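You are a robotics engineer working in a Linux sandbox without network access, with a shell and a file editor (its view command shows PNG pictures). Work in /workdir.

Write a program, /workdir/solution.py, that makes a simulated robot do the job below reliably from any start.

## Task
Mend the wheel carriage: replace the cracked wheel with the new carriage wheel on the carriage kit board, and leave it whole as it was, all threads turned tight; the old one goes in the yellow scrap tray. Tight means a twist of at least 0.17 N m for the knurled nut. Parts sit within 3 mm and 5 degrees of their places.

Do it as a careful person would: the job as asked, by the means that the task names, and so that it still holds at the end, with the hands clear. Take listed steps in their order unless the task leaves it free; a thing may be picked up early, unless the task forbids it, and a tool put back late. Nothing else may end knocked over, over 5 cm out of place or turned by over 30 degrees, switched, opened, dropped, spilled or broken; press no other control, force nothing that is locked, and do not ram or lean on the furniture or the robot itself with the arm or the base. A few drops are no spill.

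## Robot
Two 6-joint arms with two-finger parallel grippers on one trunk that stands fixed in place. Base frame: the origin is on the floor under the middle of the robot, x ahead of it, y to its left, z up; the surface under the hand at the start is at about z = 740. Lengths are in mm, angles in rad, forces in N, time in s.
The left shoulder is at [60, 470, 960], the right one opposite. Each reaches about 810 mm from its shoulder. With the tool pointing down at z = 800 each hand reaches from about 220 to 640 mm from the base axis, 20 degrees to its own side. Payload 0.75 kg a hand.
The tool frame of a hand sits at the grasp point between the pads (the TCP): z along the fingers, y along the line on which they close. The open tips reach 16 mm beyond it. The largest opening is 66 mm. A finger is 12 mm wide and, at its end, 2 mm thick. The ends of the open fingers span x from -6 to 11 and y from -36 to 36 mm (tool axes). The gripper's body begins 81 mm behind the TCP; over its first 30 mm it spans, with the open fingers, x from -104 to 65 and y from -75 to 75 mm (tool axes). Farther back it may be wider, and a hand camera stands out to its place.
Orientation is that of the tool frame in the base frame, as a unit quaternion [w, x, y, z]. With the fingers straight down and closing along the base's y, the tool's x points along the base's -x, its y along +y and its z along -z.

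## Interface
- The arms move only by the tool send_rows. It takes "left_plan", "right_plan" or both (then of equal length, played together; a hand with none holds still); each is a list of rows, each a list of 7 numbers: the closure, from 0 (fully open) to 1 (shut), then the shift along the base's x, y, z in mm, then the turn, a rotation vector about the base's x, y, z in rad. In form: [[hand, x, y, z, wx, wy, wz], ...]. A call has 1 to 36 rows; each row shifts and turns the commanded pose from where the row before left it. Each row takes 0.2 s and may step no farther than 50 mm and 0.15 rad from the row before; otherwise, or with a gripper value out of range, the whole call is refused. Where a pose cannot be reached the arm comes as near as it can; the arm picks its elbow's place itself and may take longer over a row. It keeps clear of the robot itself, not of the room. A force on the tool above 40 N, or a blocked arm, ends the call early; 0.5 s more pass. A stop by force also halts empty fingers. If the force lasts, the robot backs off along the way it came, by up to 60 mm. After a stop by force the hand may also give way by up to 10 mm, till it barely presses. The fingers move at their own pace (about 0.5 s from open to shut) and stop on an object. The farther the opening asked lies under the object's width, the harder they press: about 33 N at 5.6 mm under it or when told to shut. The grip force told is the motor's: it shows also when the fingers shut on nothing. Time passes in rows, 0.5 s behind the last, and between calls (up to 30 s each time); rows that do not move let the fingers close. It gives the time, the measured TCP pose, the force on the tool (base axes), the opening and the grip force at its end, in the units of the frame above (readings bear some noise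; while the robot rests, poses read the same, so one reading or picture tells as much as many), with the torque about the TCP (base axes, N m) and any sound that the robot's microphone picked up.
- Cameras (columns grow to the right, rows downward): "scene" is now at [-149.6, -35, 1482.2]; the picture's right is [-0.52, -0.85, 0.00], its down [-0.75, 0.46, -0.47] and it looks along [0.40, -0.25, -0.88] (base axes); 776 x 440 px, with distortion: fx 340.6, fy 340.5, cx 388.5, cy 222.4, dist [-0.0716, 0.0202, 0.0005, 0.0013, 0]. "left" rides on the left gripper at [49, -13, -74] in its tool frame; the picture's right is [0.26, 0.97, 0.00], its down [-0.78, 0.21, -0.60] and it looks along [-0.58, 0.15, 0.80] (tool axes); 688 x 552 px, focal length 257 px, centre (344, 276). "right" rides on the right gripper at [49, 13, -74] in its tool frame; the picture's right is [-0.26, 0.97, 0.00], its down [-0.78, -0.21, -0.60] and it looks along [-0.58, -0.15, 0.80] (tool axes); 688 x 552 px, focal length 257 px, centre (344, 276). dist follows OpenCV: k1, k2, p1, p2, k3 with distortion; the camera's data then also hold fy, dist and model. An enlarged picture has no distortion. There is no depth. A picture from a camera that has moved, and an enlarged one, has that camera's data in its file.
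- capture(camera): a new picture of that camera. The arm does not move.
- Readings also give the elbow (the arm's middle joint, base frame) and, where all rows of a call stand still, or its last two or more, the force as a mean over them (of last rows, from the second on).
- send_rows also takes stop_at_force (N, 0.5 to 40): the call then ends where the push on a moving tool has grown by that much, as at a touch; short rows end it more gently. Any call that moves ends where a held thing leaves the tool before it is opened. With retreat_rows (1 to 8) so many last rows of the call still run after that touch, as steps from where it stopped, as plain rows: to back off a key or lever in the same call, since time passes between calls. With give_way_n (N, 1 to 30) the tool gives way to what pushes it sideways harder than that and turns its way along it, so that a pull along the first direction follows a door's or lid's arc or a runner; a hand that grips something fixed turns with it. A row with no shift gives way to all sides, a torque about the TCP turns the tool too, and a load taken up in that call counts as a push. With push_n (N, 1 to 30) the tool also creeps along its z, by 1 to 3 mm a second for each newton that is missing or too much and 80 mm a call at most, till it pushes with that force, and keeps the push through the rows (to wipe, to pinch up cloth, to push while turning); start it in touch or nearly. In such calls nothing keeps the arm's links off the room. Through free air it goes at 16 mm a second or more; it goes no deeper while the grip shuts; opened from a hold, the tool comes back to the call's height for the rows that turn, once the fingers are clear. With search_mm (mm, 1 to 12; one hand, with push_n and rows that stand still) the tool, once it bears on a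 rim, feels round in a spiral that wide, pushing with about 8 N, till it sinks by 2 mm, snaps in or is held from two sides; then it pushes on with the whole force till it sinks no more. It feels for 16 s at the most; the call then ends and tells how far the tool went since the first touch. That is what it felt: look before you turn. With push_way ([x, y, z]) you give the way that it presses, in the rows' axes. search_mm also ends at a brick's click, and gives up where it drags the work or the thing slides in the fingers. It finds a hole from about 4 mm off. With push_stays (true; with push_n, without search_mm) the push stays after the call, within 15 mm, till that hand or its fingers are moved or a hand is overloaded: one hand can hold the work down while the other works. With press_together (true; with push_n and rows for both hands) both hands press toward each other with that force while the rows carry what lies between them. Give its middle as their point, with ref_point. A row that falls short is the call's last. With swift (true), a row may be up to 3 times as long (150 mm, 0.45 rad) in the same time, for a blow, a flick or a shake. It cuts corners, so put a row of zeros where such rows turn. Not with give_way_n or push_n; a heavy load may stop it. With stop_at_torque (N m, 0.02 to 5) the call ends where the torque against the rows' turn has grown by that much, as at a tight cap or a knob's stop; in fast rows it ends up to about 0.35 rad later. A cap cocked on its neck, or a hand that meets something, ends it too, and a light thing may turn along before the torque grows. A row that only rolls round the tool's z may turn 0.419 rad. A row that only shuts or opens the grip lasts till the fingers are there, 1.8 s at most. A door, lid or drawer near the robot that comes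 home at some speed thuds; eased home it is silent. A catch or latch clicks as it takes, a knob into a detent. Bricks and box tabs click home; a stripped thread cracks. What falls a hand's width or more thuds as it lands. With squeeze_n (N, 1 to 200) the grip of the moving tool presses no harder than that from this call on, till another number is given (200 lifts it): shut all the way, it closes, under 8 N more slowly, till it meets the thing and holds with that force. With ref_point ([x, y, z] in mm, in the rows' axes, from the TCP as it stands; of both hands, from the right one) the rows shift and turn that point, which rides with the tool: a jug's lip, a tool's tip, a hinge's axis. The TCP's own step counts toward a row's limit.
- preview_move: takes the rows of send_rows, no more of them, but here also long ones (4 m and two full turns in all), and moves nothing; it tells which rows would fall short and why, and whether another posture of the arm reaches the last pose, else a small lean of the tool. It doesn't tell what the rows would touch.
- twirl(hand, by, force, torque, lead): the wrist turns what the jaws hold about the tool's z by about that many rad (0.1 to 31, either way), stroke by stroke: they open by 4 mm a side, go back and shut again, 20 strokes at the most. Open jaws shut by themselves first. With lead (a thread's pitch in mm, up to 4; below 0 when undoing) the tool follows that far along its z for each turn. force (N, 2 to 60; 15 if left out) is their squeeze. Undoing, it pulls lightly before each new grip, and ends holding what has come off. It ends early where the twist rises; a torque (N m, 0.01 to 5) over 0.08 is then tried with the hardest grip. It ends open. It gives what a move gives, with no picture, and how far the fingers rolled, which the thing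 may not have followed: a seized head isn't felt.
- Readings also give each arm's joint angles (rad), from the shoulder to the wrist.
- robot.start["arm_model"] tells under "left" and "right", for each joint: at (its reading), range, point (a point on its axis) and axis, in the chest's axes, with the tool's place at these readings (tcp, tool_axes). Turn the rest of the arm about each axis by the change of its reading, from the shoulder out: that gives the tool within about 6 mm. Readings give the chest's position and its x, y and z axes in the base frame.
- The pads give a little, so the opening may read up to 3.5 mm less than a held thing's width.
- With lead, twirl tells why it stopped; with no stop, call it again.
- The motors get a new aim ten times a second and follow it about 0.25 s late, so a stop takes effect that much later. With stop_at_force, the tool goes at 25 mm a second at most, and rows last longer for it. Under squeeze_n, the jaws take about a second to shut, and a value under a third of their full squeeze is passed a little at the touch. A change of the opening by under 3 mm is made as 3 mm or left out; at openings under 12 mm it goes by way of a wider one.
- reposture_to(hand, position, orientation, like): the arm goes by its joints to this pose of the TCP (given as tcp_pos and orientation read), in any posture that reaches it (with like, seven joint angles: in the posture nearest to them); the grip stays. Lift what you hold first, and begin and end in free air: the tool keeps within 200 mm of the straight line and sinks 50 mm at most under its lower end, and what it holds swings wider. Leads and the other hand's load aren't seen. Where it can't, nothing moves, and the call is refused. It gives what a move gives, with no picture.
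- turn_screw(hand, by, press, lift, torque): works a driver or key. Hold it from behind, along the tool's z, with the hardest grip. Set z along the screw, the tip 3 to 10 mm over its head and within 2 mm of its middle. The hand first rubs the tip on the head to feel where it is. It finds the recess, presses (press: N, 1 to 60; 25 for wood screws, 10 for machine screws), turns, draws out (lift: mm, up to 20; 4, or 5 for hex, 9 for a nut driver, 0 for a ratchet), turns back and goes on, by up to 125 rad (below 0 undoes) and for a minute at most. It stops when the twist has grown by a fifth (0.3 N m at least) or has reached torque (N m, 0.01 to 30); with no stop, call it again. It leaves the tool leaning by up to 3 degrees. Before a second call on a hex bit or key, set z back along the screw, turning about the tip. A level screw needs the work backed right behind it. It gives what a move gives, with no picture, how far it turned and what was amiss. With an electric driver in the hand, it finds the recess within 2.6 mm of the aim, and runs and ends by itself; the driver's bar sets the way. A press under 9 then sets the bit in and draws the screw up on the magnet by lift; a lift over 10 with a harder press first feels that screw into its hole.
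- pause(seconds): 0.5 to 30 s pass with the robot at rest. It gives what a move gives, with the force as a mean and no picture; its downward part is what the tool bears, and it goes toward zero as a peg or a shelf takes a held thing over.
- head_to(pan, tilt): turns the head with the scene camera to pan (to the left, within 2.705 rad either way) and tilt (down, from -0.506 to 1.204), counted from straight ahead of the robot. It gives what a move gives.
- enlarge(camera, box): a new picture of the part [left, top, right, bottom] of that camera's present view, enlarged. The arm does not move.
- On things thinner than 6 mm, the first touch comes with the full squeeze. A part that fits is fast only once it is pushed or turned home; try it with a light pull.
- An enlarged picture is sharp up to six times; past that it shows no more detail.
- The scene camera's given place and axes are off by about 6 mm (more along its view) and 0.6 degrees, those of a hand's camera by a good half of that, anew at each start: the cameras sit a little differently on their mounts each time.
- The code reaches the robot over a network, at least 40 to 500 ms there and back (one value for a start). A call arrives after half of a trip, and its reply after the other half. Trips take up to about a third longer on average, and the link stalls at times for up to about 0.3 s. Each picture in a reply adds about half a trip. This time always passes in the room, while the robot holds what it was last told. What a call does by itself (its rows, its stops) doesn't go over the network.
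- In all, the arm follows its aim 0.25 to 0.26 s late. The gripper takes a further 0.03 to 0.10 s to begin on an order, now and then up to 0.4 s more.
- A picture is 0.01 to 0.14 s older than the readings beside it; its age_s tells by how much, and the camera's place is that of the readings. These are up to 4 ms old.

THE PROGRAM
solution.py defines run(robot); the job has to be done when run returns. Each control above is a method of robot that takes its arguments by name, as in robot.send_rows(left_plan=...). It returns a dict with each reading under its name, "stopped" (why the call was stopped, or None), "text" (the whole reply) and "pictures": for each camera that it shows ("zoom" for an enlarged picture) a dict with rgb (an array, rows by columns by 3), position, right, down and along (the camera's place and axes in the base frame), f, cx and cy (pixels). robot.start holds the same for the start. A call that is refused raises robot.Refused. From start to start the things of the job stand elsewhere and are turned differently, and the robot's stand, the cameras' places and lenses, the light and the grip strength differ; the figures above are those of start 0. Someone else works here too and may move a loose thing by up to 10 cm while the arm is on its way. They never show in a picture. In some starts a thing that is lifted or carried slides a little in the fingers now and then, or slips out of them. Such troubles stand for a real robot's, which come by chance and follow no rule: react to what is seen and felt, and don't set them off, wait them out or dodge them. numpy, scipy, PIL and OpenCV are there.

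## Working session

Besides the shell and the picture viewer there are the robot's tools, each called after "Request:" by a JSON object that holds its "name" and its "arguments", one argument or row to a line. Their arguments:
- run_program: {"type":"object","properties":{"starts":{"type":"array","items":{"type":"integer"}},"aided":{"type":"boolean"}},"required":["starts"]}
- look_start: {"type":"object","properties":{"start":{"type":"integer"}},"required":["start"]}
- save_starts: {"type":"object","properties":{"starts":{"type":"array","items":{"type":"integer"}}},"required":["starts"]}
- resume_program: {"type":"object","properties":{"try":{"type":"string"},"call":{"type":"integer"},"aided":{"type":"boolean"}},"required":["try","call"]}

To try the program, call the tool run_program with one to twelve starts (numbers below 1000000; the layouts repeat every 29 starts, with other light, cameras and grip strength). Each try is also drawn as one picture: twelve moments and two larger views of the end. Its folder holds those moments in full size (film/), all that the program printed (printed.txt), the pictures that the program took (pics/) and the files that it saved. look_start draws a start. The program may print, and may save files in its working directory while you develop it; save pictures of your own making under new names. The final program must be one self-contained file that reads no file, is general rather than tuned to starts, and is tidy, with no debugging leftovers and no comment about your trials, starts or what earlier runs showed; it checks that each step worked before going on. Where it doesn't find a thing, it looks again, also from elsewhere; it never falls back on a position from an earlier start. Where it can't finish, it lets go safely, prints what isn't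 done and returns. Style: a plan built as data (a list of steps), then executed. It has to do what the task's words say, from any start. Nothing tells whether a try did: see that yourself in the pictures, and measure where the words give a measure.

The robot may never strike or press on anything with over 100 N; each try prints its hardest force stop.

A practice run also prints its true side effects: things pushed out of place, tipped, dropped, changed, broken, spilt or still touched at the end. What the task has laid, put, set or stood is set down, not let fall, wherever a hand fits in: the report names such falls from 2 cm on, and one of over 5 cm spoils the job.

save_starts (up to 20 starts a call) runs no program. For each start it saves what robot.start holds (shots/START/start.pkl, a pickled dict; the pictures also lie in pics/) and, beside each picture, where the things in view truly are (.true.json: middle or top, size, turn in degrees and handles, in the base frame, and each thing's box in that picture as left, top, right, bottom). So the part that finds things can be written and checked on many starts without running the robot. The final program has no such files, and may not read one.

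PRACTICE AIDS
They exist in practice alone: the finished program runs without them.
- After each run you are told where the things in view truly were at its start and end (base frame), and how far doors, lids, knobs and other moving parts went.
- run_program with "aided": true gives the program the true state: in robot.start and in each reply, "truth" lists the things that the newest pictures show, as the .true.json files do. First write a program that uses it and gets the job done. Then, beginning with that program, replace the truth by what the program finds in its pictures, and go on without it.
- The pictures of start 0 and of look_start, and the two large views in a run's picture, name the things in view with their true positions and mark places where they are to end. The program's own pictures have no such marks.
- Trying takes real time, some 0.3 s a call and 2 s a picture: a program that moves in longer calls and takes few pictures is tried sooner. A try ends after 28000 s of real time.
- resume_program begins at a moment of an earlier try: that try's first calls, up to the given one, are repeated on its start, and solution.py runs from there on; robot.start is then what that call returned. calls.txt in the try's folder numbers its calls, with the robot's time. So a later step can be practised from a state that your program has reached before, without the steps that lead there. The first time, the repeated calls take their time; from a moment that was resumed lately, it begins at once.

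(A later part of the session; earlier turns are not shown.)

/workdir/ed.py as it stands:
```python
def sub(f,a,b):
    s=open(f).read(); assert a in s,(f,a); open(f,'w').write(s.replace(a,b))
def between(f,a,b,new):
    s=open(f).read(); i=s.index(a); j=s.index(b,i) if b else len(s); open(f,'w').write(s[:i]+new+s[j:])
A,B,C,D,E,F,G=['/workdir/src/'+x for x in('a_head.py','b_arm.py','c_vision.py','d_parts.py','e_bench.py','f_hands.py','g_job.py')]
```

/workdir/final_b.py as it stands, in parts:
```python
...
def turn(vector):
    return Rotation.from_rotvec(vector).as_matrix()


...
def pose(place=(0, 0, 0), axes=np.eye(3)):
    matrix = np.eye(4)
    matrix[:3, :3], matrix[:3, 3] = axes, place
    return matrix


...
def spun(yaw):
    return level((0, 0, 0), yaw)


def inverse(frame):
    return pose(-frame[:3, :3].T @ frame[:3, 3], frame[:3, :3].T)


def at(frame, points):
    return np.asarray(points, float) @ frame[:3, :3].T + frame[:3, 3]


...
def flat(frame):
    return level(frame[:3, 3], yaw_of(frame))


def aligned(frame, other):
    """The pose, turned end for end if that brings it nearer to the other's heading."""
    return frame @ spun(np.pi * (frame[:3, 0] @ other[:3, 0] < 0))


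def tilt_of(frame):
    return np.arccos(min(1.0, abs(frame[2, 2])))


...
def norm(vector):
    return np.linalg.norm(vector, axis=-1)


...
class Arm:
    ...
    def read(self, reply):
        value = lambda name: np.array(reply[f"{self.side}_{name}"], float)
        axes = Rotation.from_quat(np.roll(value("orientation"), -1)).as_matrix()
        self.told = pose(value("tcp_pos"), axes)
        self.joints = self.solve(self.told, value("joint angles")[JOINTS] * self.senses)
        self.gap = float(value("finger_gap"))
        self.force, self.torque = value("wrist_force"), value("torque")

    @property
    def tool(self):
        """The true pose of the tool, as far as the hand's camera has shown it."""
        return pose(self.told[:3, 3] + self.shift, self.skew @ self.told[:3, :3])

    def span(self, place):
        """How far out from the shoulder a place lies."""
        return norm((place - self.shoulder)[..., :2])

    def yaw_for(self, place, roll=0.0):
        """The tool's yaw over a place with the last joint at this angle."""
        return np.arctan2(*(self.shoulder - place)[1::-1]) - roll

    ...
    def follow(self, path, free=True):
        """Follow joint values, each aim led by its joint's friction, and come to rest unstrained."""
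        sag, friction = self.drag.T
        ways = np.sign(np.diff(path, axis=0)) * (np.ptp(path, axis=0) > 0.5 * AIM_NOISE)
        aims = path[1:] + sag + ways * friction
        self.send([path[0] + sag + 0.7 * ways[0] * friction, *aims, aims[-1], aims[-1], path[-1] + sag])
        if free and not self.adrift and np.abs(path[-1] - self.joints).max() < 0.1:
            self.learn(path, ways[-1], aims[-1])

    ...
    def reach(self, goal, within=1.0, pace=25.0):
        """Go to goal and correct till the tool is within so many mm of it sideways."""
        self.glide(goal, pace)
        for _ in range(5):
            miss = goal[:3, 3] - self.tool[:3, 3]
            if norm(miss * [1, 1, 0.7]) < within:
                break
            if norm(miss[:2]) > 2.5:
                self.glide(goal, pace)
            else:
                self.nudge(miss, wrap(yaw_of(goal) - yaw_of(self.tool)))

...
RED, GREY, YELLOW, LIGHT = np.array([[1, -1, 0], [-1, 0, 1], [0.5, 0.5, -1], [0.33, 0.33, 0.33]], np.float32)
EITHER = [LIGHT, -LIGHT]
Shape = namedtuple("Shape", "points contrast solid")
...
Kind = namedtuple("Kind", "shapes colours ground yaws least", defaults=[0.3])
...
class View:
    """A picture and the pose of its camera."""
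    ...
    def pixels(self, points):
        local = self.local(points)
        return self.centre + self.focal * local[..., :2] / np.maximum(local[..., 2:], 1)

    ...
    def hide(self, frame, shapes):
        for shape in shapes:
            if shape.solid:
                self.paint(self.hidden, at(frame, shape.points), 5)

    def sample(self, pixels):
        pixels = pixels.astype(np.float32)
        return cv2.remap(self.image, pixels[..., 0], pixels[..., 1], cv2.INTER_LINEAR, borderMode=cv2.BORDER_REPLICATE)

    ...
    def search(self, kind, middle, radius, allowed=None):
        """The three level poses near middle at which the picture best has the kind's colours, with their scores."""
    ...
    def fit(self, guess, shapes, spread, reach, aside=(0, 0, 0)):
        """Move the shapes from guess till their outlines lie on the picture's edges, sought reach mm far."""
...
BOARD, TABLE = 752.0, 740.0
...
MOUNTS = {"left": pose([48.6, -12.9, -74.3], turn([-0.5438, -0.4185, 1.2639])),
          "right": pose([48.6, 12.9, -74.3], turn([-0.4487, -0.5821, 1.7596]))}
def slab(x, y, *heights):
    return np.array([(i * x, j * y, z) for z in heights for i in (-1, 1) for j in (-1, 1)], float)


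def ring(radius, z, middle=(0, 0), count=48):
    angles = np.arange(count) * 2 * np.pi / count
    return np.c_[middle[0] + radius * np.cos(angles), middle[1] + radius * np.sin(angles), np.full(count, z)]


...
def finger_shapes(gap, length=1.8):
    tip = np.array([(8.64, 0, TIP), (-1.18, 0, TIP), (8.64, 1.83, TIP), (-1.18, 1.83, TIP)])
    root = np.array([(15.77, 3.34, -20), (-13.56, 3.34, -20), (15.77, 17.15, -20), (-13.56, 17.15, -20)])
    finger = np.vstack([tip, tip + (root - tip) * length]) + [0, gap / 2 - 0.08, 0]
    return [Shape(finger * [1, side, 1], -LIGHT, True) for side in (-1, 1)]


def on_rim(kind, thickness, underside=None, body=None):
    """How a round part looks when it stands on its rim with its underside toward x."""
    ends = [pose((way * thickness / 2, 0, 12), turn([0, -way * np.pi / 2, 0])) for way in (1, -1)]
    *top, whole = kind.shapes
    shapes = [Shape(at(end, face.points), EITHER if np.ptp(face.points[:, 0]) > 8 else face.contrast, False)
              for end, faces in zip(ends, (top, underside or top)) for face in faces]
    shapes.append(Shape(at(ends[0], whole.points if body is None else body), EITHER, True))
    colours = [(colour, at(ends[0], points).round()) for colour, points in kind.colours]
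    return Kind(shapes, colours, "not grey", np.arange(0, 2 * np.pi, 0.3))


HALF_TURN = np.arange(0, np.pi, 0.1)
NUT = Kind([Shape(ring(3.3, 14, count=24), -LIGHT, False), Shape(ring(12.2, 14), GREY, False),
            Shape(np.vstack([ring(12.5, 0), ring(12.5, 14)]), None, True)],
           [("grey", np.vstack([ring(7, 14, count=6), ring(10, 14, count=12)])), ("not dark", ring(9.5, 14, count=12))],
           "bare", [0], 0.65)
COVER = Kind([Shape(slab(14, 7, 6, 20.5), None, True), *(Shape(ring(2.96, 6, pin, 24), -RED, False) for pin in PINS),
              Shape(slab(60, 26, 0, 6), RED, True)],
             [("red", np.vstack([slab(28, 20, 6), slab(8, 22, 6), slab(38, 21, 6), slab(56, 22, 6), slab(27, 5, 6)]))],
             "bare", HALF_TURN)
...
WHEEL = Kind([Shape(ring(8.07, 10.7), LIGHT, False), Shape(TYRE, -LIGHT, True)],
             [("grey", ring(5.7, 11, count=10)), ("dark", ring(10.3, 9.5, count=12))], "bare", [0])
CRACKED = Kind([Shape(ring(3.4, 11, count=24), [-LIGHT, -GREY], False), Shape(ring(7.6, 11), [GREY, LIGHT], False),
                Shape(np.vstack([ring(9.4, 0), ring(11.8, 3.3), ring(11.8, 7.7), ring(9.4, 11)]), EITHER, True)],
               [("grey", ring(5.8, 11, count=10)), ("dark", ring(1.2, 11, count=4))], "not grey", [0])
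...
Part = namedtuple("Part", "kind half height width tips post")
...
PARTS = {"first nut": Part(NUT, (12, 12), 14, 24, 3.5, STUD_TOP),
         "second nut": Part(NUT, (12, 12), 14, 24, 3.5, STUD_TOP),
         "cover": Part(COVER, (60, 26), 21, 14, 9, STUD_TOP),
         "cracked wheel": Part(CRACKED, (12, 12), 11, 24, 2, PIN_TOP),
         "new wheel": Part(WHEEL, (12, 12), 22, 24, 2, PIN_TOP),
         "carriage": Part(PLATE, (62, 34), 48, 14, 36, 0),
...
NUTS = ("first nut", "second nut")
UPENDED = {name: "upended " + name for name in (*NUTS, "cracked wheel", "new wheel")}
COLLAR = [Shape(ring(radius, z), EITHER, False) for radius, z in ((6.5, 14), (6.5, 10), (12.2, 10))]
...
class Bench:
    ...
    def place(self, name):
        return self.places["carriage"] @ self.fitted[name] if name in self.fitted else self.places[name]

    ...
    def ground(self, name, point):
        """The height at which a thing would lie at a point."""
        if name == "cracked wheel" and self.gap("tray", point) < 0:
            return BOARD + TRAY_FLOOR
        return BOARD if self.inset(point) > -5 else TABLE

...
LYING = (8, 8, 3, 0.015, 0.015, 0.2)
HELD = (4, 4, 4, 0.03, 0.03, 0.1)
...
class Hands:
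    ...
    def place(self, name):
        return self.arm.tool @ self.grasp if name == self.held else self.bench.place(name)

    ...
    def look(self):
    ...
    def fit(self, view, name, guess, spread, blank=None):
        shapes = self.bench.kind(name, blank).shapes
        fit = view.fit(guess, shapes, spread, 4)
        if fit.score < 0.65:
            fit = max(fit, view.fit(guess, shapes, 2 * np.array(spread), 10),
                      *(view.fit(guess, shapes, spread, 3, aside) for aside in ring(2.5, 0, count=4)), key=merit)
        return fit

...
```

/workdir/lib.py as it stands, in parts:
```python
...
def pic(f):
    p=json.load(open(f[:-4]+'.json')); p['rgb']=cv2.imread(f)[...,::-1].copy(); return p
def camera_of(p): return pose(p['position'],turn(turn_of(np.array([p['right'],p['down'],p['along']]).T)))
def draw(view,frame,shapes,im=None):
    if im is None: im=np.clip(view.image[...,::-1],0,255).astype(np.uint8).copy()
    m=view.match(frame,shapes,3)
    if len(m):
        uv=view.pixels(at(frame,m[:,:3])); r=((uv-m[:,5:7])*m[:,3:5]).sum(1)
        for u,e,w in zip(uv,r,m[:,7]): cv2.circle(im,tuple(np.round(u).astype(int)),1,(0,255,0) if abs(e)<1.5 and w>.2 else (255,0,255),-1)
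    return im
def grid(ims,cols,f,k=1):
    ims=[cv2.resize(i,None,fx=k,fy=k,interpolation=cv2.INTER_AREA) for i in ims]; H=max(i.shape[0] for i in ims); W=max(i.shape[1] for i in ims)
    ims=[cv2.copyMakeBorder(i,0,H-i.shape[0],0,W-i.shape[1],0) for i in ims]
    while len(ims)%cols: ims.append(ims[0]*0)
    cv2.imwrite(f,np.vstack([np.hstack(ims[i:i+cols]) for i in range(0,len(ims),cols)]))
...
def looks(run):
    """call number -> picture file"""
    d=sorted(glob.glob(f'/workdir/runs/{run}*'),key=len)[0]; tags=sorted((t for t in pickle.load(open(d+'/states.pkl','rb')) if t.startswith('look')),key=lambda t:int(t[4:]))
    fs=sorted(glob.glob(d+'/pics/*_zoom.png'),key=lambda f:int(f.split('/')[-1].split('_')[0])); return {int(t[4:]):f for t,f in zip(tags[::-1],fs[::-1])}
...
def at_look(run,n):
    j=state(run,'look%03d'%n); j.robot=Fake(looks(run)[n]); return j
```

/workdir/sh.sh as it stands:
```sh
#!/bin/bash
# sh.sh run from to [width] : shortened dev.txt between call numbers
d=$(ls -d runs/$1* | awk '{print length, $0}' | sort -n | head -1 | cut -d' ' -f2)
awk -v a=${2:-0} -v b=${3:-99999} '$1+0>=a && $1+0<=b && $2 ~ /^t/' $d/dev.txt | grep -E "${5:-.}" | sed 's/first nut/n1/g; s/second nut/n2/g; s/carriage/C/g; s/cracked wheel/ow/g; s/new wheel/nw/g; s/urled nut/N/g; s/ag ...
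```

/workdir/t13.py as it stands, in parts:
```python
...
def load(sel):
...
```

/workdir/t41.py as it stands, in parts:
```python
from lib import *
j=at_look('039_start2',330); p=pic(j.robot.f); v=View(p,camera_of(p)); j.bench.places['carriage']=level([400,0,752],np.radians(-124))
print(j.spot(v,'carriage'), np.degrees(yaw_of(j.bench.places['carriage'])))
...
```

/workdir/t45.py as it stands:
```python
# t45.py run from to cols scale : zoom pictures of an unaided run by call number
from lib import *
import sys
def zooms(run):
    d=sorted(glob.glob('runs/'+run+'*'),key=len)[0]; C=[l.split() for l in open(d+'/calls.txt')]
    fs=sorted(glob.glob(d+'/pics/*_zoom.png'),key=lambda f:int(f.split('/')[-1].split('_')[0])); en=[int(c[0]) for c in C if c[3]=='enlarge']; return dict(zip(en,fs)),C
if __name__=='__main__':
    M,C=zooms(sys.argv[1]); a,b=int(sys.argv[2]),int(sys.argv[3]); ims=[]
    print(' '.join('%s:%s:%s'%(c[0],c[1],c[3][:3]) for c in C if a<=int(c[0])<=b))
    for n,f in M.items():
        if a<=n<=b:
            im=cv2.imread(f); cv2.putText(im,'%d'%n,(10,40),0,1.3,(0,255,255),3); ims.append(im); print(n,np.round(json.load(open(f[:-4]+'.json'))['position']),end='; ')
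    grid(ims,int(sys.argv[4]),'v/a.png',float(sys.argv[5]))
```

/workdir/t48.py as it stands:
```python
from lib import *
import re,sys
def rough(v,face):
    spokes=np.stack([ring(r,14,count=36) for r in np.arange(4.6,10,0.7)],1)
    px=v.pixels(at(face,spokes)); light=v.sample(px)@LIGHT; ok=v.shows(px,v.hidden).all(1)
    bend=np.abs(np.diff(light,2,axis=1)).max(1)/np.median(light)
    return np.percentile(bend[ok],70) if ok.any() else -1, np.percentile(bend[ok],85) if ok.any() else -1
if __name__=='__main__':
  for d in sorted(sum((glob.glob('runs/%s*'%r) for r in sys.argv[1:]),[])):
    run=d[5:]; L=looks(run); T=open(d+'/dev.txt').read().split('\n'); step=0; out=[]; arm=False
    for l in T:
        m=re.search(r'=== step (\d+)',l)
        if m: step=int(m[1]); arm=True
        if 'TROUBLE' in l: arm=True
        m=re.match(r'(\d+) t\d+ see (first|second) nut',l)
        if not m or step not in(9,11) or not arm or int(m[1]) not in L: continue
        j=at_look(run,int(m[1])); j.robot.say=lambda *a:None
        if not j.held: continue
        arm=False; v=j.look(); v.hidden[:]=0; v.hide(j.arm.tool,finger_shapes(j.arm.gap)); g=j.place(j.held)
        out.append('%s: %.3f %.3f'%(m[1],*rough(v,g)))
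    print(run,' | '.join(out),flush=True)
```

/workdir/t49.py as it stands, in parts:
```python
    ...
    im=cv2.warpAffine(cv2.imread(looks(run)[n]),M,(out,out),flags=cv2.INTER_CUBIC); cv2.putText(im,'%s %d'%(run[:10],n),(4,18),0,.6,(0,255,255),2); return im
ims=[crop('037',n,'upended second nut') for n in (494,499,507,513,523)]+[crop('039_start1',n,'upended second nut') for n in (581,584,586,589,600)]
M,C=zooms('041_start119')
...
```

View /workdir/v/a.png

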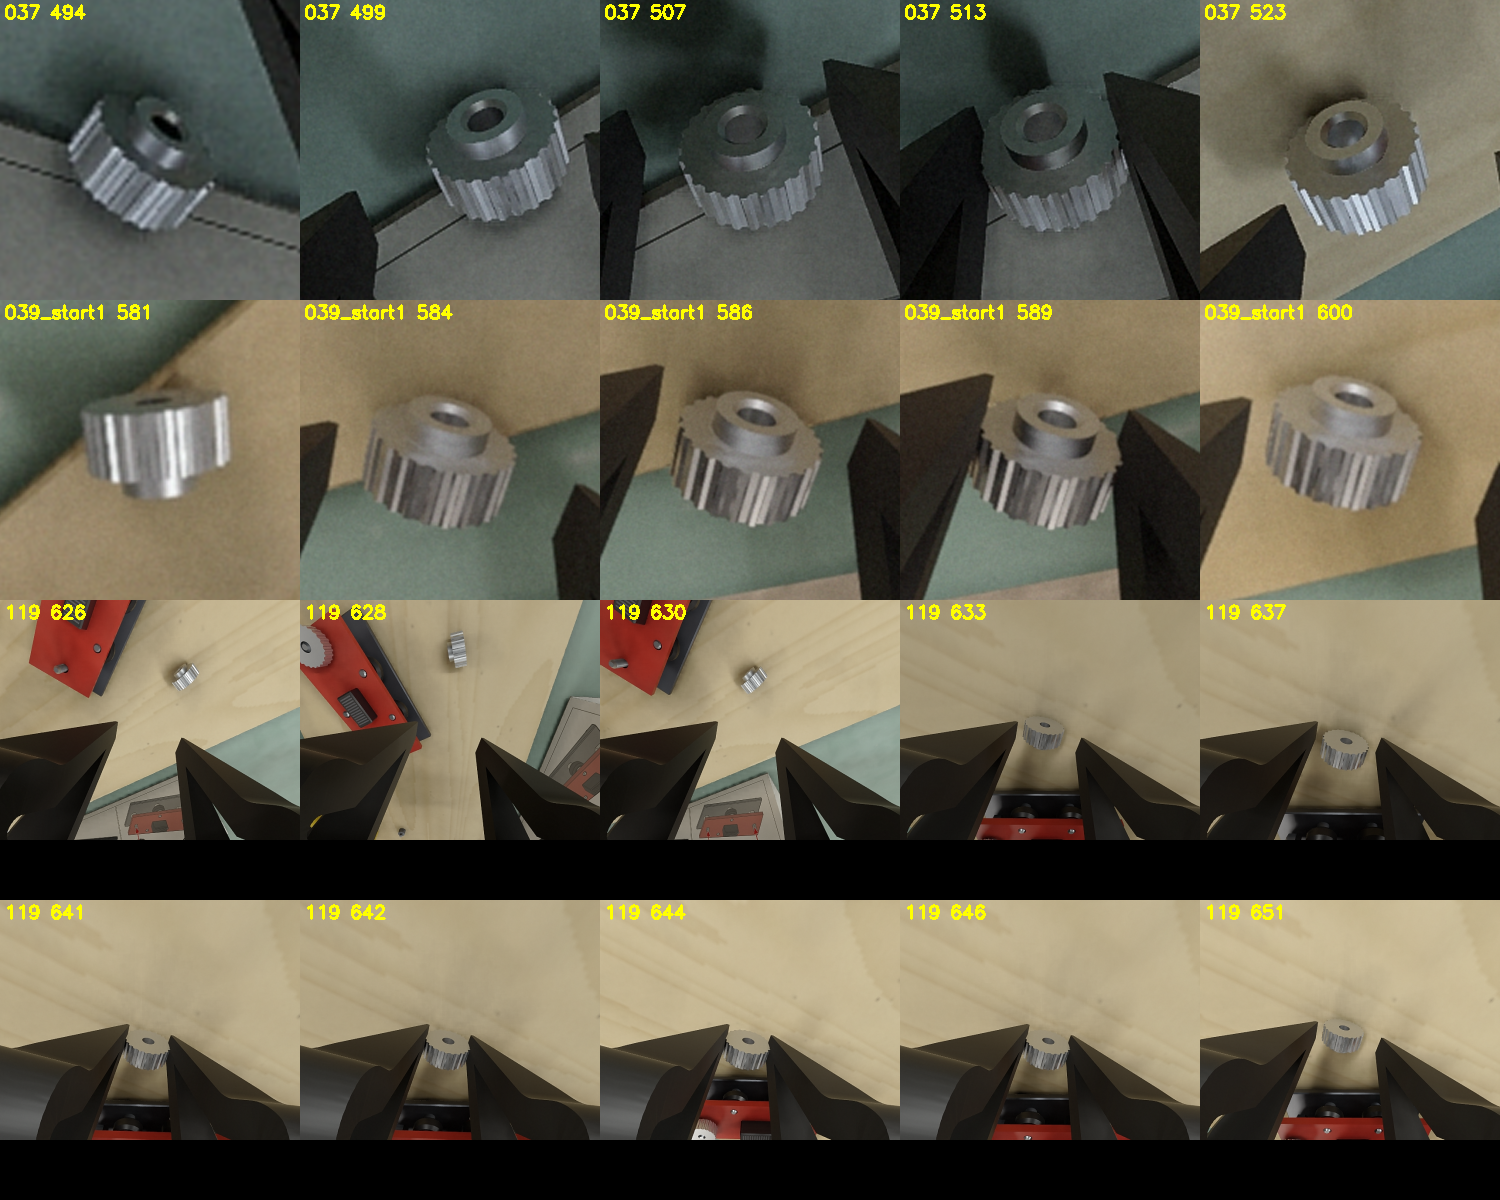

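```bash
cd /workdir && cat > t50.py <<'E'
from lib import *
F=[]
for d in sorted(glob.glob('runs/038*')+glob.glob('runs/028*')):
    for e in pickle.load(open(d+'/log.pkl','rb')):
        if e['call']!='send_rows': continue
        s='left' if 'left_plan' in e['args'] else 'right'; F.append([*e[s+'_wrist_force'],e[s+'_tcp_pos'][2],e[s+'_finger_gap']])
F=np.array(F); print(len(F))
for q in (50,90,99,99.9,100): print(q,np.percentile(F[:,2],q).round(1),np.percentile(-F[:,2],q).round(1),np.percentile(norm(F[:,:3]),q).round(1))
print(F[norm(F[:,:3])>17])
E
python3 t50.py; python3 - <<'E'
import glob
d=glob.glob('/workdir/runs/041_start120')[0]
L=open(d+'/calls.txt').read().split('\n')
print('\n'.join(l[:170] for l in L[236:266]))
E
cat runs/041_start120/printed.txt; cat runs/041_start119/printed.txt
```

```text
8907
50 -0.3 0.3 3.5
90 7.0 1.6 9.1
99 11.6 5.9 12.9
99.9 14.2 7.5 15.9
100 19.3 8.2 19.9
[[  1.4   4.   16.5 775.5  35.2]
 [  3.2   6.6  17.5 775.6  35.2]
 [ -2.4   1.2  17.7 775.3   0. ]
 [  3.1   3.8  19.3 775.5  35. ]]
237 419.3 s enlarge
238 421.1 s send_rows
239 423.1 s send_rows
240 424.8 s send_rows
241 426.4 s send_rows
242 428.0 s send_rows
243 429.6 s send_rows
244 431.2 s send_rows
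245 434.7 s send_rows
246 434.8 s enlarge
247 436.8 s send_rows
248 437.7 s reposture_to
249 439.3 s send_rows
250 439.4 s enlarge
251 441.6 s send_rows
252 441.7 s enlarge
253 443.4 s send_rows
254 445.7 s send_rows
255 447.7 s send_rows
256 450.0 s send_rows
257 452.8 s send_rows
258 452.9 s enlarge
259 455.3 s send_rows
260 457.0 s reposture_to
261 457.8 s reposture_to
262 458.9 s head_to
263 459.0 s enlarge
264 461.4 s head_to
265 461.5 s enlarge
266 465.3 s send_rows
Trying to put the cracked wheel in the scrap tray: what the fingers held has slipped
Trying to put the cracked wheel in the scrap tray: the left arm was stopped: stopped in row 5 (left hand): the force on the tool passed its limit at 40 N (the readings are from after the stop); the commanded pose is now the measured one
Trying to put the cracked wheel in the scrap tray: the cracked wheel is not where it should be
Trying to put the cracked wheel in the scrap tray: the cracked wheel is not where it was
Trying to put the cracked wheel in the scrap tray: the cracked wheel is not in the tray
Trying to put the cracked wheel in the scrap tray: the cracked wheel is not where it was
Not done: put the cracked wheel in the scrap tray; fit the new wheel; put the cover back; put the first nut back; tighten the first nut; put the second nut back; tighten the second nut; stand the carriage where it stood; look the work over and take the hands away
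Trying to put the cover back: what the fingers held has slipped
Trying to put the cover back: the cover is not where it should be
Trying to put the second nut back: the second nut is not where it was
Trying to put the second nut back: the second nut does not run down
Trying to tighten the second nut: the second nut does not bear 0.2 N m
Trying to tighten the second nut: the second nut does not bear 0.2 N m
Trying to tighten the second nut: the second nut does not bear 0.2 N m
Trying to tighten the second nut: the second nut does not bear 0.2 N m
Trying to tighten the second nut: the second nut does not bear 0.2 N m
Trying to tighten the second nut: the second nut does not bear 0.2 N m
Not done: tighten the second nut; stand the carriage where it stood; look the work over and take the hands away
```

```bash
cd /workdir && cat > t50.py <<'E'
from lib import *
F=[]
for d in sorted(glob.glob('runs/038*')+glob.glob('runs/028*')):
    for e in pickle.load(open(d+'/log.pkl','rb')):
        if e['call']!='send_rows': continue
        s='left' if 'left_plan' in e['args'] else 'right'
        if len(e['args'][s+'_plan'])>=5 and (e[s+'_tcp_pos'][2]>830 or e[s+'_finger_gap']>30) and 'stop_at_torque' not in e['args'] and abs(np.sum(e['args'][s+'_plan'],0)[6])<1: F.append([*e[s+'_wrist_force'],e[s+'_tcp_pos'][2],e[s+'_finger_gap']])
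F=np.array(F); print(len(F))
for q in (50,90,99,99.9,100): print(q,np.percentile(F[:,2],q).round(1),np.percentile(-F[:,2],q).round(1),np.percentile(norm(F[:,:3]),q).round(1))
E
python3 t50.py; python3 t45.py 041_start120 225 270 4 0.42
```

```text
2181
50 -0.7 0.7 2.8
90 0.2 1.7 7.5
99 1.6 2.4 12.9
99.9 15.9 3.2 16.8
100 17.5 8.0 19.0
225:398.9:sen 226:399.0:enl 227:400.8:sen 228:403.9:sen 229:404.0:enl 230:406.5:sen 231:409.7:sen 232:410.0:enl 233:411.9:sen 234:416.4:sen 235:416.5:enl 236:419.2:sen 237:419.3:enl 238:421.1:sen 239:423.1:sen 240:424.8:sen 241:426.4:sen 242:428.0:sen 243:429.6:sen 244:431.2:sen 245:434.7:sen 246:434.8:enl 247:436.8:sen 248:437.7:rep 249:439.3:sen 250:439.4:enl 251:441.6:sen 252:441.7:enl 253:443.4:sen 254:445.7:sen 255:447.7:sen 256:450.0:sen 257:452.8:sen 258:452.9:enl 259:455.3:sen 260:457.0:rep 261:457.8:rep 262:458.9:hea 263:459.0:enl 264:461.4:hea 265:461.5:enl 266:465.3:sen 267:465.4:enl 268:469.8:sen 269:469.9:enl 270:476.6:sen
226 [315.  90. 886.]; 229 [306.  -6. 898.]; 232 [307. -12. 882.]; 235 [292. 210. 910.]; 237 [288. 216. 860.]; 246 [290. 213. 886.]; 250 [285. 219. 870.]; 252 [287. 218. 858.]; 258 [293. 213. 866.]; 263 [-130.   -6. 1493.]; 265 [-130.   -6. 1493.]; 267 [304. 201. 944.]; 269 [348. 223. 959.]; 
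```

View /workdir/v/a.png

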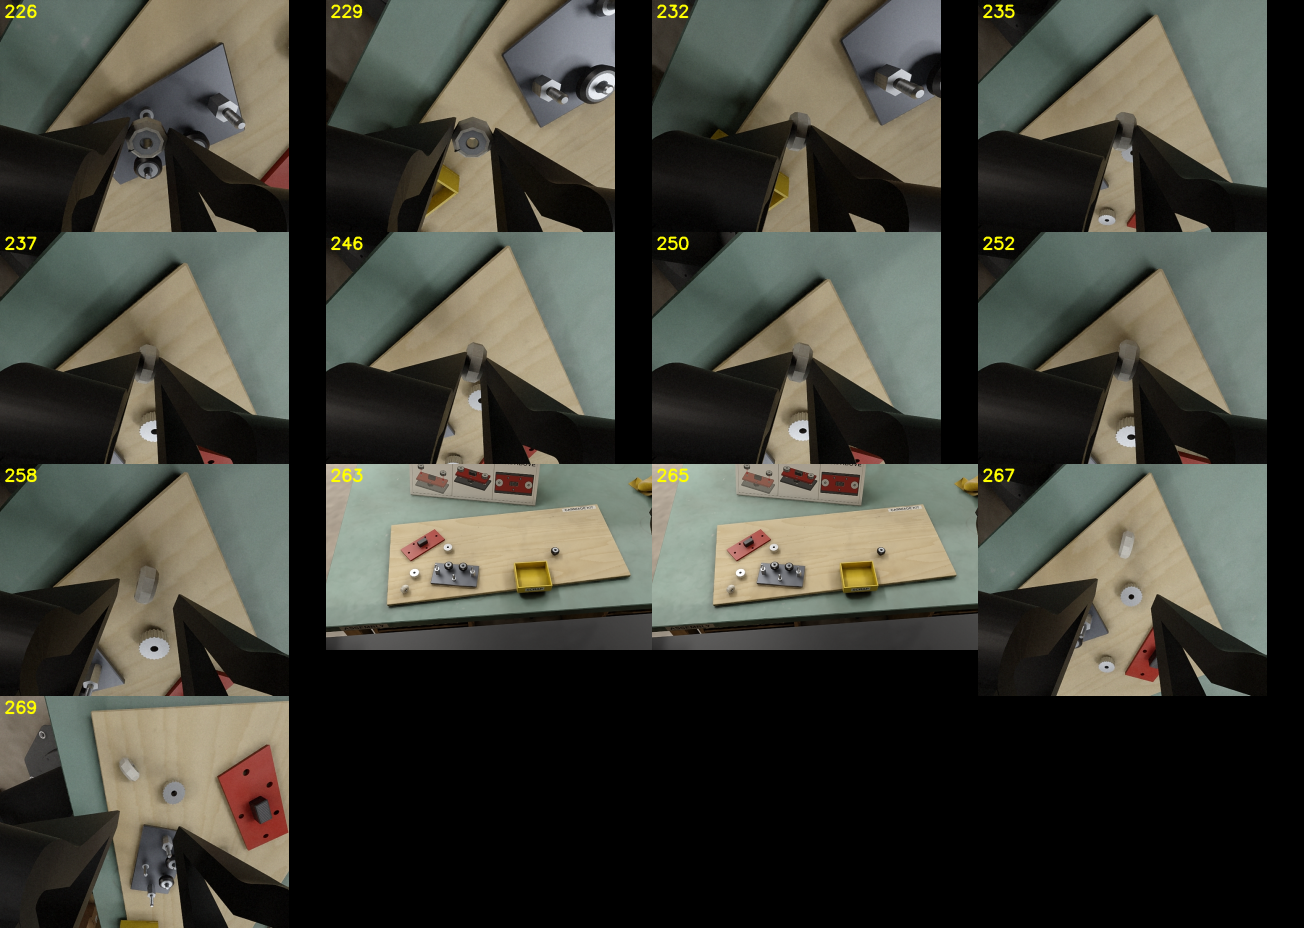

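```bash
cd /workdir; cat > t51.py <<'E'
from lib import *
from t45 import zooms
ims=[]
M,C=zooms('041_start119')
for n in sorted(M):
    if 398<=n<=432 and json.load(open(M[n][:-4]+'.json'))['position'][2]<1200:
        im=cv2.imread(M[n]); cv2.putText(im,'119 %d'%n,(10,40),0,1.3,(0,255,255),3); ims.append(im)
L=looks('039_start2'); ks=[n for n in sorted(L) if 320<=n<=450 and json.load(open(L[n][:-4]+'.json'))['position'][2]<1200]; print(ks)
for n in ks[:16-len(ims)]:
    im=cv2.imread(L[n]); cv2.putText(im,'s2 %d'%n,(10,40),0,1.3,(0,255,255),3); ims.append(im)
grid(ims,4,'v/a.png',0.5)
E
python3 t51.py; ./sh.sh 039_start2 320 400 150 "TROUBLE|DROP|sight|pinch|FAIL"
```

```text
[336, 338, 340, 342, 344, 346, 348, 350, 352, 354, 356, 358, 360, 362, 364, 366, 368, 370, 372, 374, 376, 378, 380, 382, 384, 386, 388, 390, 392, 394, 396, 398, 400, 402, 404, 406, 408, 410, 412, 415, 417, 419, 422, 424, 426, 428, 431, 440, 444, 448]
321 DROPPED cover
322 TROUBLE what the fingers held has slipped
336 sight cover [379. -100. 752.] []
338 sight cover [379. -100. 752.] [('0.62/134', [377.0, -90.0, 755.0]), ('0.66/140', [375.0, -96.0, 755.0])]
340 sight cover [379. -100. 752.] [('0.28/68', [330.0, -114.0, 785.0]), ('0.29/63', [328.0, -117.0, 767.0])]
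342 sight cover [296. -31. 752.] [('0.21/47', [326.0, -48.0, 799.0]), ('0.21/37', [351.0, -46.0, 767.0])]
344 sight cover [296. -31. 752.] [('0.39/73', [289.0, -29.0, 752.0]), ('0.39/73', [289.0, -29.0, 752.0])]
346 sight cover [296. -31. 752.] []
348 sight cover [256. -88. 752.] [('0.21/49', [313.0, -105.0, 786.0]), ('0.26/58', [312.0, -107.0, 787.0])]
350 sight cover [256. -88. 752.] []
352 sight cover [256. -88. 752.] []
354 sight cover [345. 42. 752.] []
356 sight cover [345. 42. 752.] [('0.36/77', [290.0, -29.0, 752.0]), ('0.37/37', [397.0, -62.0, 753.0])]
358 sight cover [345. 42. 752.] []
360 sight cover [416. -64. 752.] []
362 sight cover [416. -64. 752.] [('0.18/42', [388.0, -141.0, 751.0]), ('0.24/59', [383.0, -57.0, 752.0])]
364 sight cover [416. -64. 752.] []
366 sight cover [254. -153. 752.] []
368 sight cover [254. -153. 752.] []
370 sight cover [254. -153. 752.] []
372 sight cover [421. 43. 752.] []
374 sight cover [421. 43. 752.] [('0.36/63', [390.0, -57.0, 754.0]), ('0.40/71', [389.0, -60.0, 754.0])]
376 sight cover [421. 43. 752.] [('0.16/32', [333.0, -40.0, 751.0])]
378 sight cover [333. -194. 752.] []
380 sight cover [333. -194. 752.] []
382 sight cover [333. -194. 752.] []
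384 sight cover [432. -215. 752.] []
386 sight cover [432. -215. 752.] []
388 sight cover [432. -215. 752.] []
390 sight cover [344. -294. 752.] []
392 sight cover [344. -294. 752.] []
394 sight cover [344. -294. 752.] []
396 sight cover [254. -334. 752.] []
398 sight cover [254. -334. 752.] []
400 sight cover [254. -334. 752.] []
```

View /workdir/v/a.png

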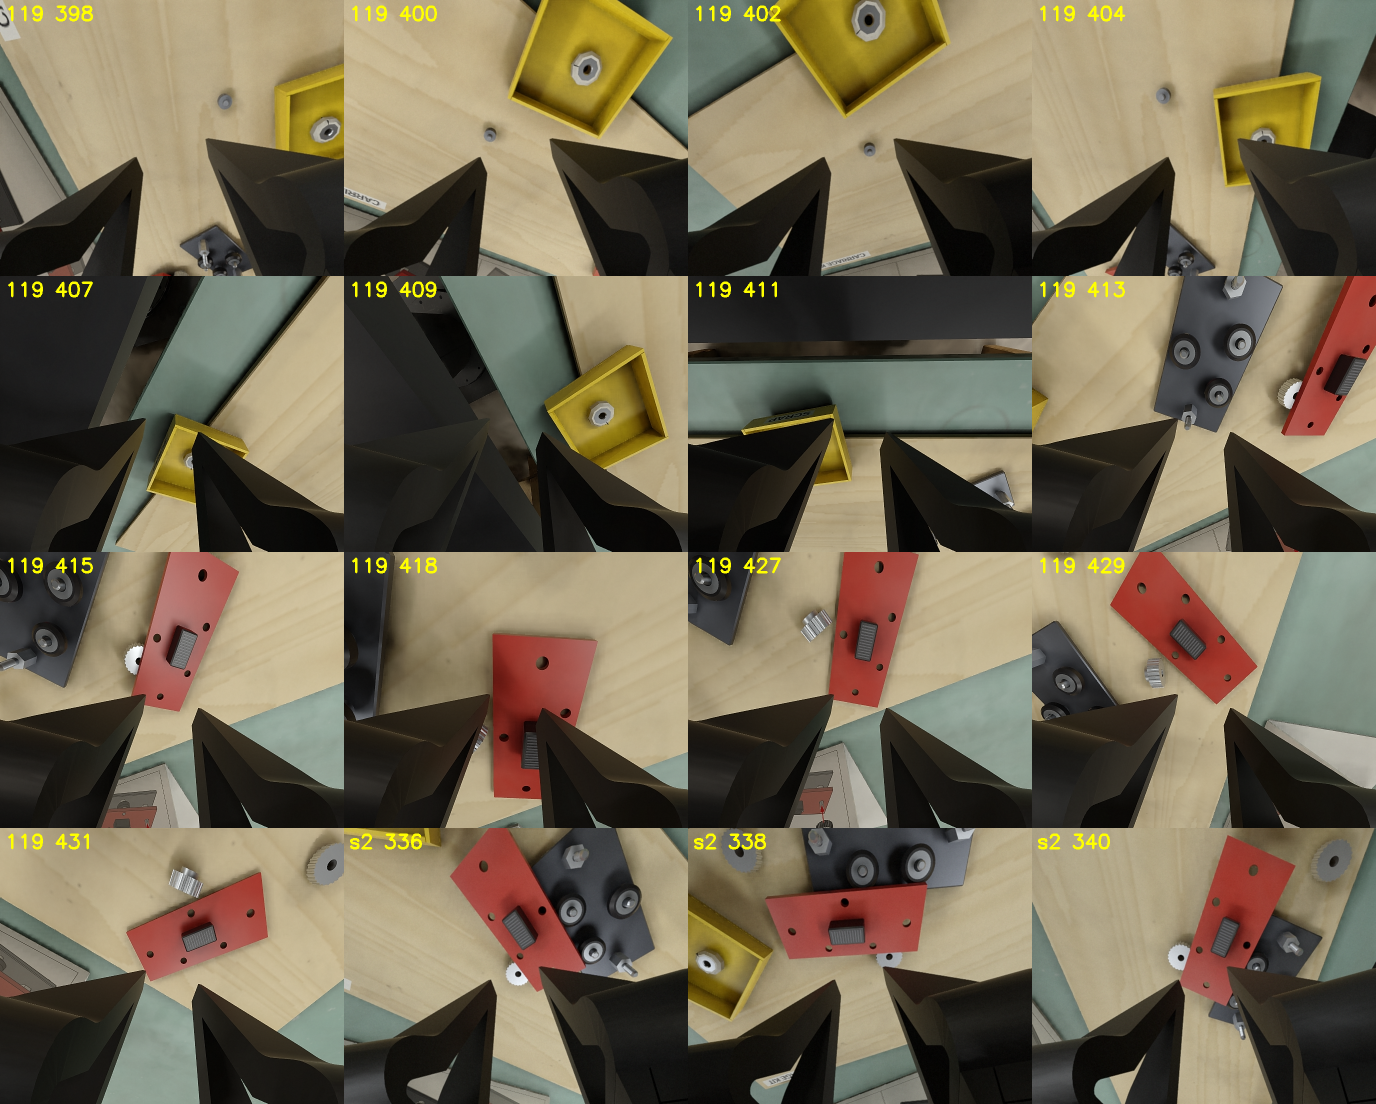

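```bash
cd /workdir && cat > t52.py <<'E'
from lib import *
from t45 import zooms
M,C=zooms('041_start119'); L=looks('039_start2'); ims=[]
ASL=(8,8,6,.25,.25,.2)
def views():
    for n in (413,415,427,431):
        p=pic(M[n]); v=View(p,camera_of(p)); 
        arm='left' if p['position'][1]>0 else 'right'
        v.hide(v.frame@inverse(MOUNTS[arm]),finger_shapes(35)); yield '119 %d'%n,v,at(v.frame,[0,0,190])
    for n in (336,338,340):
        j=at_look('039_start2',n); j.robot.say=lambda *a:None; yield 's2 %d'%n,j.look(),np.array([379.,-100,752])
for tag,v,mid in views():
    kind=COVER._replace(ground='not red'); t=time.time()
    found=[(s,g) for z in (BOARD,BOARD+15) for s,g in v.search(kind,np.r_[mid[:2],z],105) if s>0.15]
    flatfits=[v.fit(g@spun(y),kind.shapes,LYING,5) for s,g in found for y in (0,np.pi)]
    b=max(flatfits,key=merit)
    g=b.frame
    fits=[v.fit(g@spun(y)@pose((0,0,4),turn(a)),kind.shapes,ASL,r) for y in (0,np.pi) for a in [(0,0,0),*ring(0.3,0,count=4)] for r in (8,)]
    c=max(fits,key=merit)
    print(tag,np.round([s for s,g in found],2),'flat %.2f/%d'%(b.score,b.edges),b.frame[:3,3],'tilted',np.array([f.score for f in fits]),c.edges,c.frame[:3,3],'tilt %.2f'%tilt_of(c.frame),'%.1fs'%(time.time()-t))
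    ims.append(draw(v,c.frame,kind.shapes))
grid(ims,4,'v/a.png',0.5)
E
python3 t52.py
```

```text
119 413 [0.42 0.35 0.29 0.4  0.37 0.29] flat 0.19/40 [450.98 107.83 751.3 ] tilted [0.26 0.19 0.36 0.19 0.18 0.18 0.21 0.18 0.18 0.36] 68 [445.07 104.99 753.87] tilt 0.47 0.4s
119 415 [0.91 0.49 0.39 0.82 0.44 0.41] flat 0.79/178 [444.98 135.53 756.9 ] tilted [0.99 0.99 1.   0.99 0.99 0.84 0.84 0.84 0.84 0.71] 221 [444.63 135.4  764.55] tilt 0.35 0.4s
119 427 [0.9  0.52 0.36 0.82 0.43 0.39] flat 1.00/213 [476.2  129.94 757.51] tilted [1.   1.   0.99 0.99 1.   0.83 0.83 0.83 0.84 0.83] 212 [476.15 129.8  757.34] tilt 0.06 0.4s
119 431 [1.   0.5  0.49 0.93 0.51 0.39] flat 1.00/227 [478.22 128.13 756.35] tilted [0.98 0.98 0.98 0.97 0.98 0.86 0.86 0.86 0.86 0.86] 221 [478.16 128.04 756.62] tilt 0.09 0.4s
s2 336 [0.89 0.48 0.45 0.91 0.48 0.41] flat 0.75/169 [371.42 -93.03 764.86] tilted [0.96 0.93 0.97 0.98 0.93 0.83 0.84 0.84 0.83 0.83] 221 [370.92 -93.24 770.98] tilt 0.28 0.4s
s2 338 [1.   0.6  0.56 0.98 0.56 0.53] flat 0.67/162 [373.13 -93.41 763.9 ] tilted [0.98 0.56 1.   0.99 0.98 0.67 0.66 0.72 0.53 0.67] 244 [371.77 -93.16 771.68] tilt 0.24 0.4s
s2 340 [0.7  0.47 0.41 0.88 0.44 0.4 ] flat 0.75/168 [371.94 -93.59 772.47] tilted [1.   1.   1.   1.   1.   0.88 0.88 0.88 0.88 0.88] 225 [371.26 -93.43 771.76] tilt 0.24 0.4s
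```

View /workdir/v/a.png

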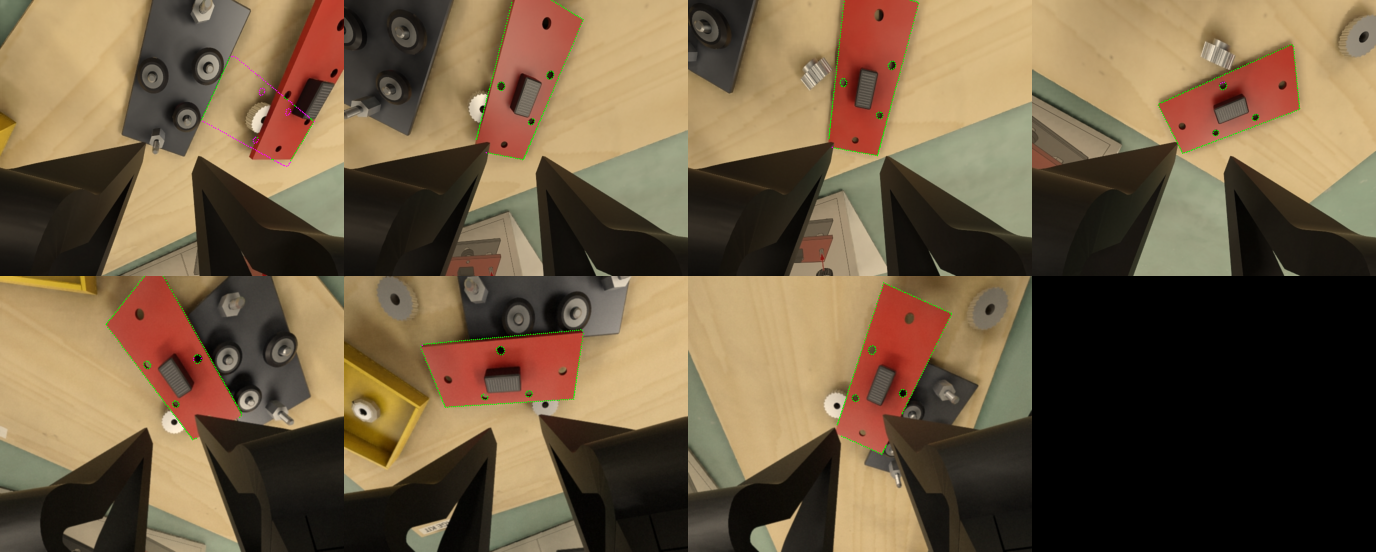

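```bash
cd /workdir && cat > p1.py <<'E'
from ed import *
# ---- poses
sub(A,'''def aligned(frame, other):''','''def rested(frame):
    """The pose of a thing that lies level unless it is clearly aslant."""
    return frame if tilt_of(frame) > 0.12 else flat(frame)


def aligned(frame, other):''')
# ---- arm: no learning, no corrections against a contact
sub(B,'''        if free and not self.adrift and np.abs(path[-1] - self.joints).max() < 0.1:''',
'''        if free and not self.adrift and not self.touches and np.abs(path[-1] - self.joints).max() < 0.1:''')
sub(B,'''    def span(self, place):''','''    @property
    def touches(self):
        return self.force[2] > 6

    def span(self, place):''')
sub(B,'''            if norm(miss * [1, 1, 0.7]) < within:''','''            if norm(miss * [1, 1, 0.7]) < within or self.touches:''')
# ---- parts
between(D,'def on_rim(','HALF_TURN =','''def standing(waist):
    """The pose of a round part on its rim, underside toward x, over the point where it touches the ground."""
    return pose((waist, 0, 12), turn([0, -np.pi / 2, 0]))


def on_rim(top, underside, body, waist, colour):
    """How a round part looks on its rim; its waist is the height of the rim's middle."""
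    shapes = [Shape(at(end, face.points), EITHER if np.ptp(face.points[:, 0]) > 8 else face.contrast, False)
              for end, faces in ((standing(waist), top), (spun(np.pi) @ standing(waist), underside)) for face in faces]
    crown = np.vstack([slab(2.5, 7, 21), slab(2.5, 2, 24)])
    return Kind([*shapes, Shape(at(standing(waist), body), EITHER, True)], [(colour, crown)], "not " + colour,
                np.arange(0, np.pi, 0.3))


''')
between(D,'UPENDED = {',None,'''NUT_WAIST = 9.0
COLLAR = [Shape(ring(radius, z), EITHER, False) for radius, z in ((6.5, 18), (6.5, 14), (12.2, 14))]
ON_RIM = {name: on_rim(NUT.shapes[:2], COLLAR, np.vstack([ring(12.2, 4), ring(12.2, 14)]), NUT_WAIST, "grey")
          for name in NUTS}
ON_RIM.update({name: on_rim(kind.shapes[:-1], kind.shapes[:-1], kind.shapes[-1].points, 5.5, colour)
               for name, kind, colour in (("cracked wheel", CRACKED, "grey"), ("new wheel", WHEEL, "dark"))})
UPENDED = {name: "upended " + name for name in ON_RIM}
PARTS.update({UPENDED[name]: Part(kind, (13, 12), 24, 24, 8, 0) for name, kind in ON_RIM.items()})


def roughness(view, nut):
    """How much the brightness bends along the radii of a nut's face: its top is plain, its underside has a collar."""
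    spokes = np.stack([ring(radius, 14, count=36) for radius in np.arange(4.6, 10, 0.7)], axis=1)
    light = view.sample(view.pixels(at(nut, spokes))) @ LIGHT
    return np.percentile(np.abs(np.diff(light, 2)).max(axis=1), 70) / np.median(light)
''')
E
python3 p1.py && cat > t53.py <<'E'
from lib import *
from t45 import zooms
ims=[]; A='upended second nut'; K=PARTS[A].kind
def report(tag,v,held):
    fits=[v.fit(held@way,K.shapes,HELD,r,aside) for way in (pose(),spun(np.pi)) for r,aside in [(4,(0,0,0)),*[(3,a) for a in ring(2.5,0,count=4)]]]
    a,b=max(fits[:5],key=merit),max(fits[5:],key=merit)
    print(tag,'collar-first %.2f/%d top-first %.2f/%d'%(a.score,a.edges,b.score,b.edges),'rough %.2f %.2f'%(roughness(v,a.frame@spun(np.pi)@standing(9)),roughness(v,b.frame@standing(9))))
    for f in (a,b):
        im=draw(v,f.frame,K.shapes); c=v.pixels(at(f.frame,[0,0,12])).astype(int); ims.append(cv2.resize(im[c[1]-75:c[1]+75,c[0]-75:c[0]+75],(225,225)))
for run,ns in (('037',(507,513,517,523)),('039_start1',(586,589,595,600))):
    for n in ns:
        j=at_look(run,n); j.robot.say=lambda *a:None; g=j.place(A)@pose((-2,0,0)); j.held=None; report('%s %d'%(run,n),j.look(),g)
M,C=zooms('041_start119')
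for n in (641,642,644,646):
    p=pic(M[n]); v=View(p,camera_of(p)); tool=v.frame@inverse(MOUNTS['left']); v.hide(tool,finger_shapes(23))
    report('119 %d'%n,v,tool@pose((0,0,24),np.diag([1.,-1,-1])))
grid(ims,6,'v/a.png')
E
python3 t53.py
```

```text
037 507 collar-first 0.58/128 top-first 0.68/113 rough 0.24 0.23
037 513 collar-first 0.51/87 top-first 0.64/72 rough 0.45 0.55
037 517 collar-first 0.46/79 top-first 0.56/64 rough 0.44 0.49
037 523 collar-first 0.55/108 top-first 0.65/95 rough 0.23 0.23
039_start1 586 collar-first 0.61/127 top-first 0.65/102 rough 0.22 0.22
039_start1 589 collar-first 0.52/83 top-first 0.61/68 rough 0.29 0.32
039_start1 595 collar-first 0.50/79 top-first 0.51/56 rough 0.25 0.30
039_start1 600 collar-first 0.66/109 top-first 0.67/85 rough 0.08 0.08
119 641 collar-first 0.34/53 top-first 0.62/67 rough 0.01 0.01
119 642 collar-first 0.32/51 top-first 0.62/67 rough 0.01 0.01
119 644 collar-first 0.50/79 top-first 0.87/94 rough 0.01 0.01
119 646 collar-first 0.26/41 top-first 0.53/57 rough 0.05 0.01
```

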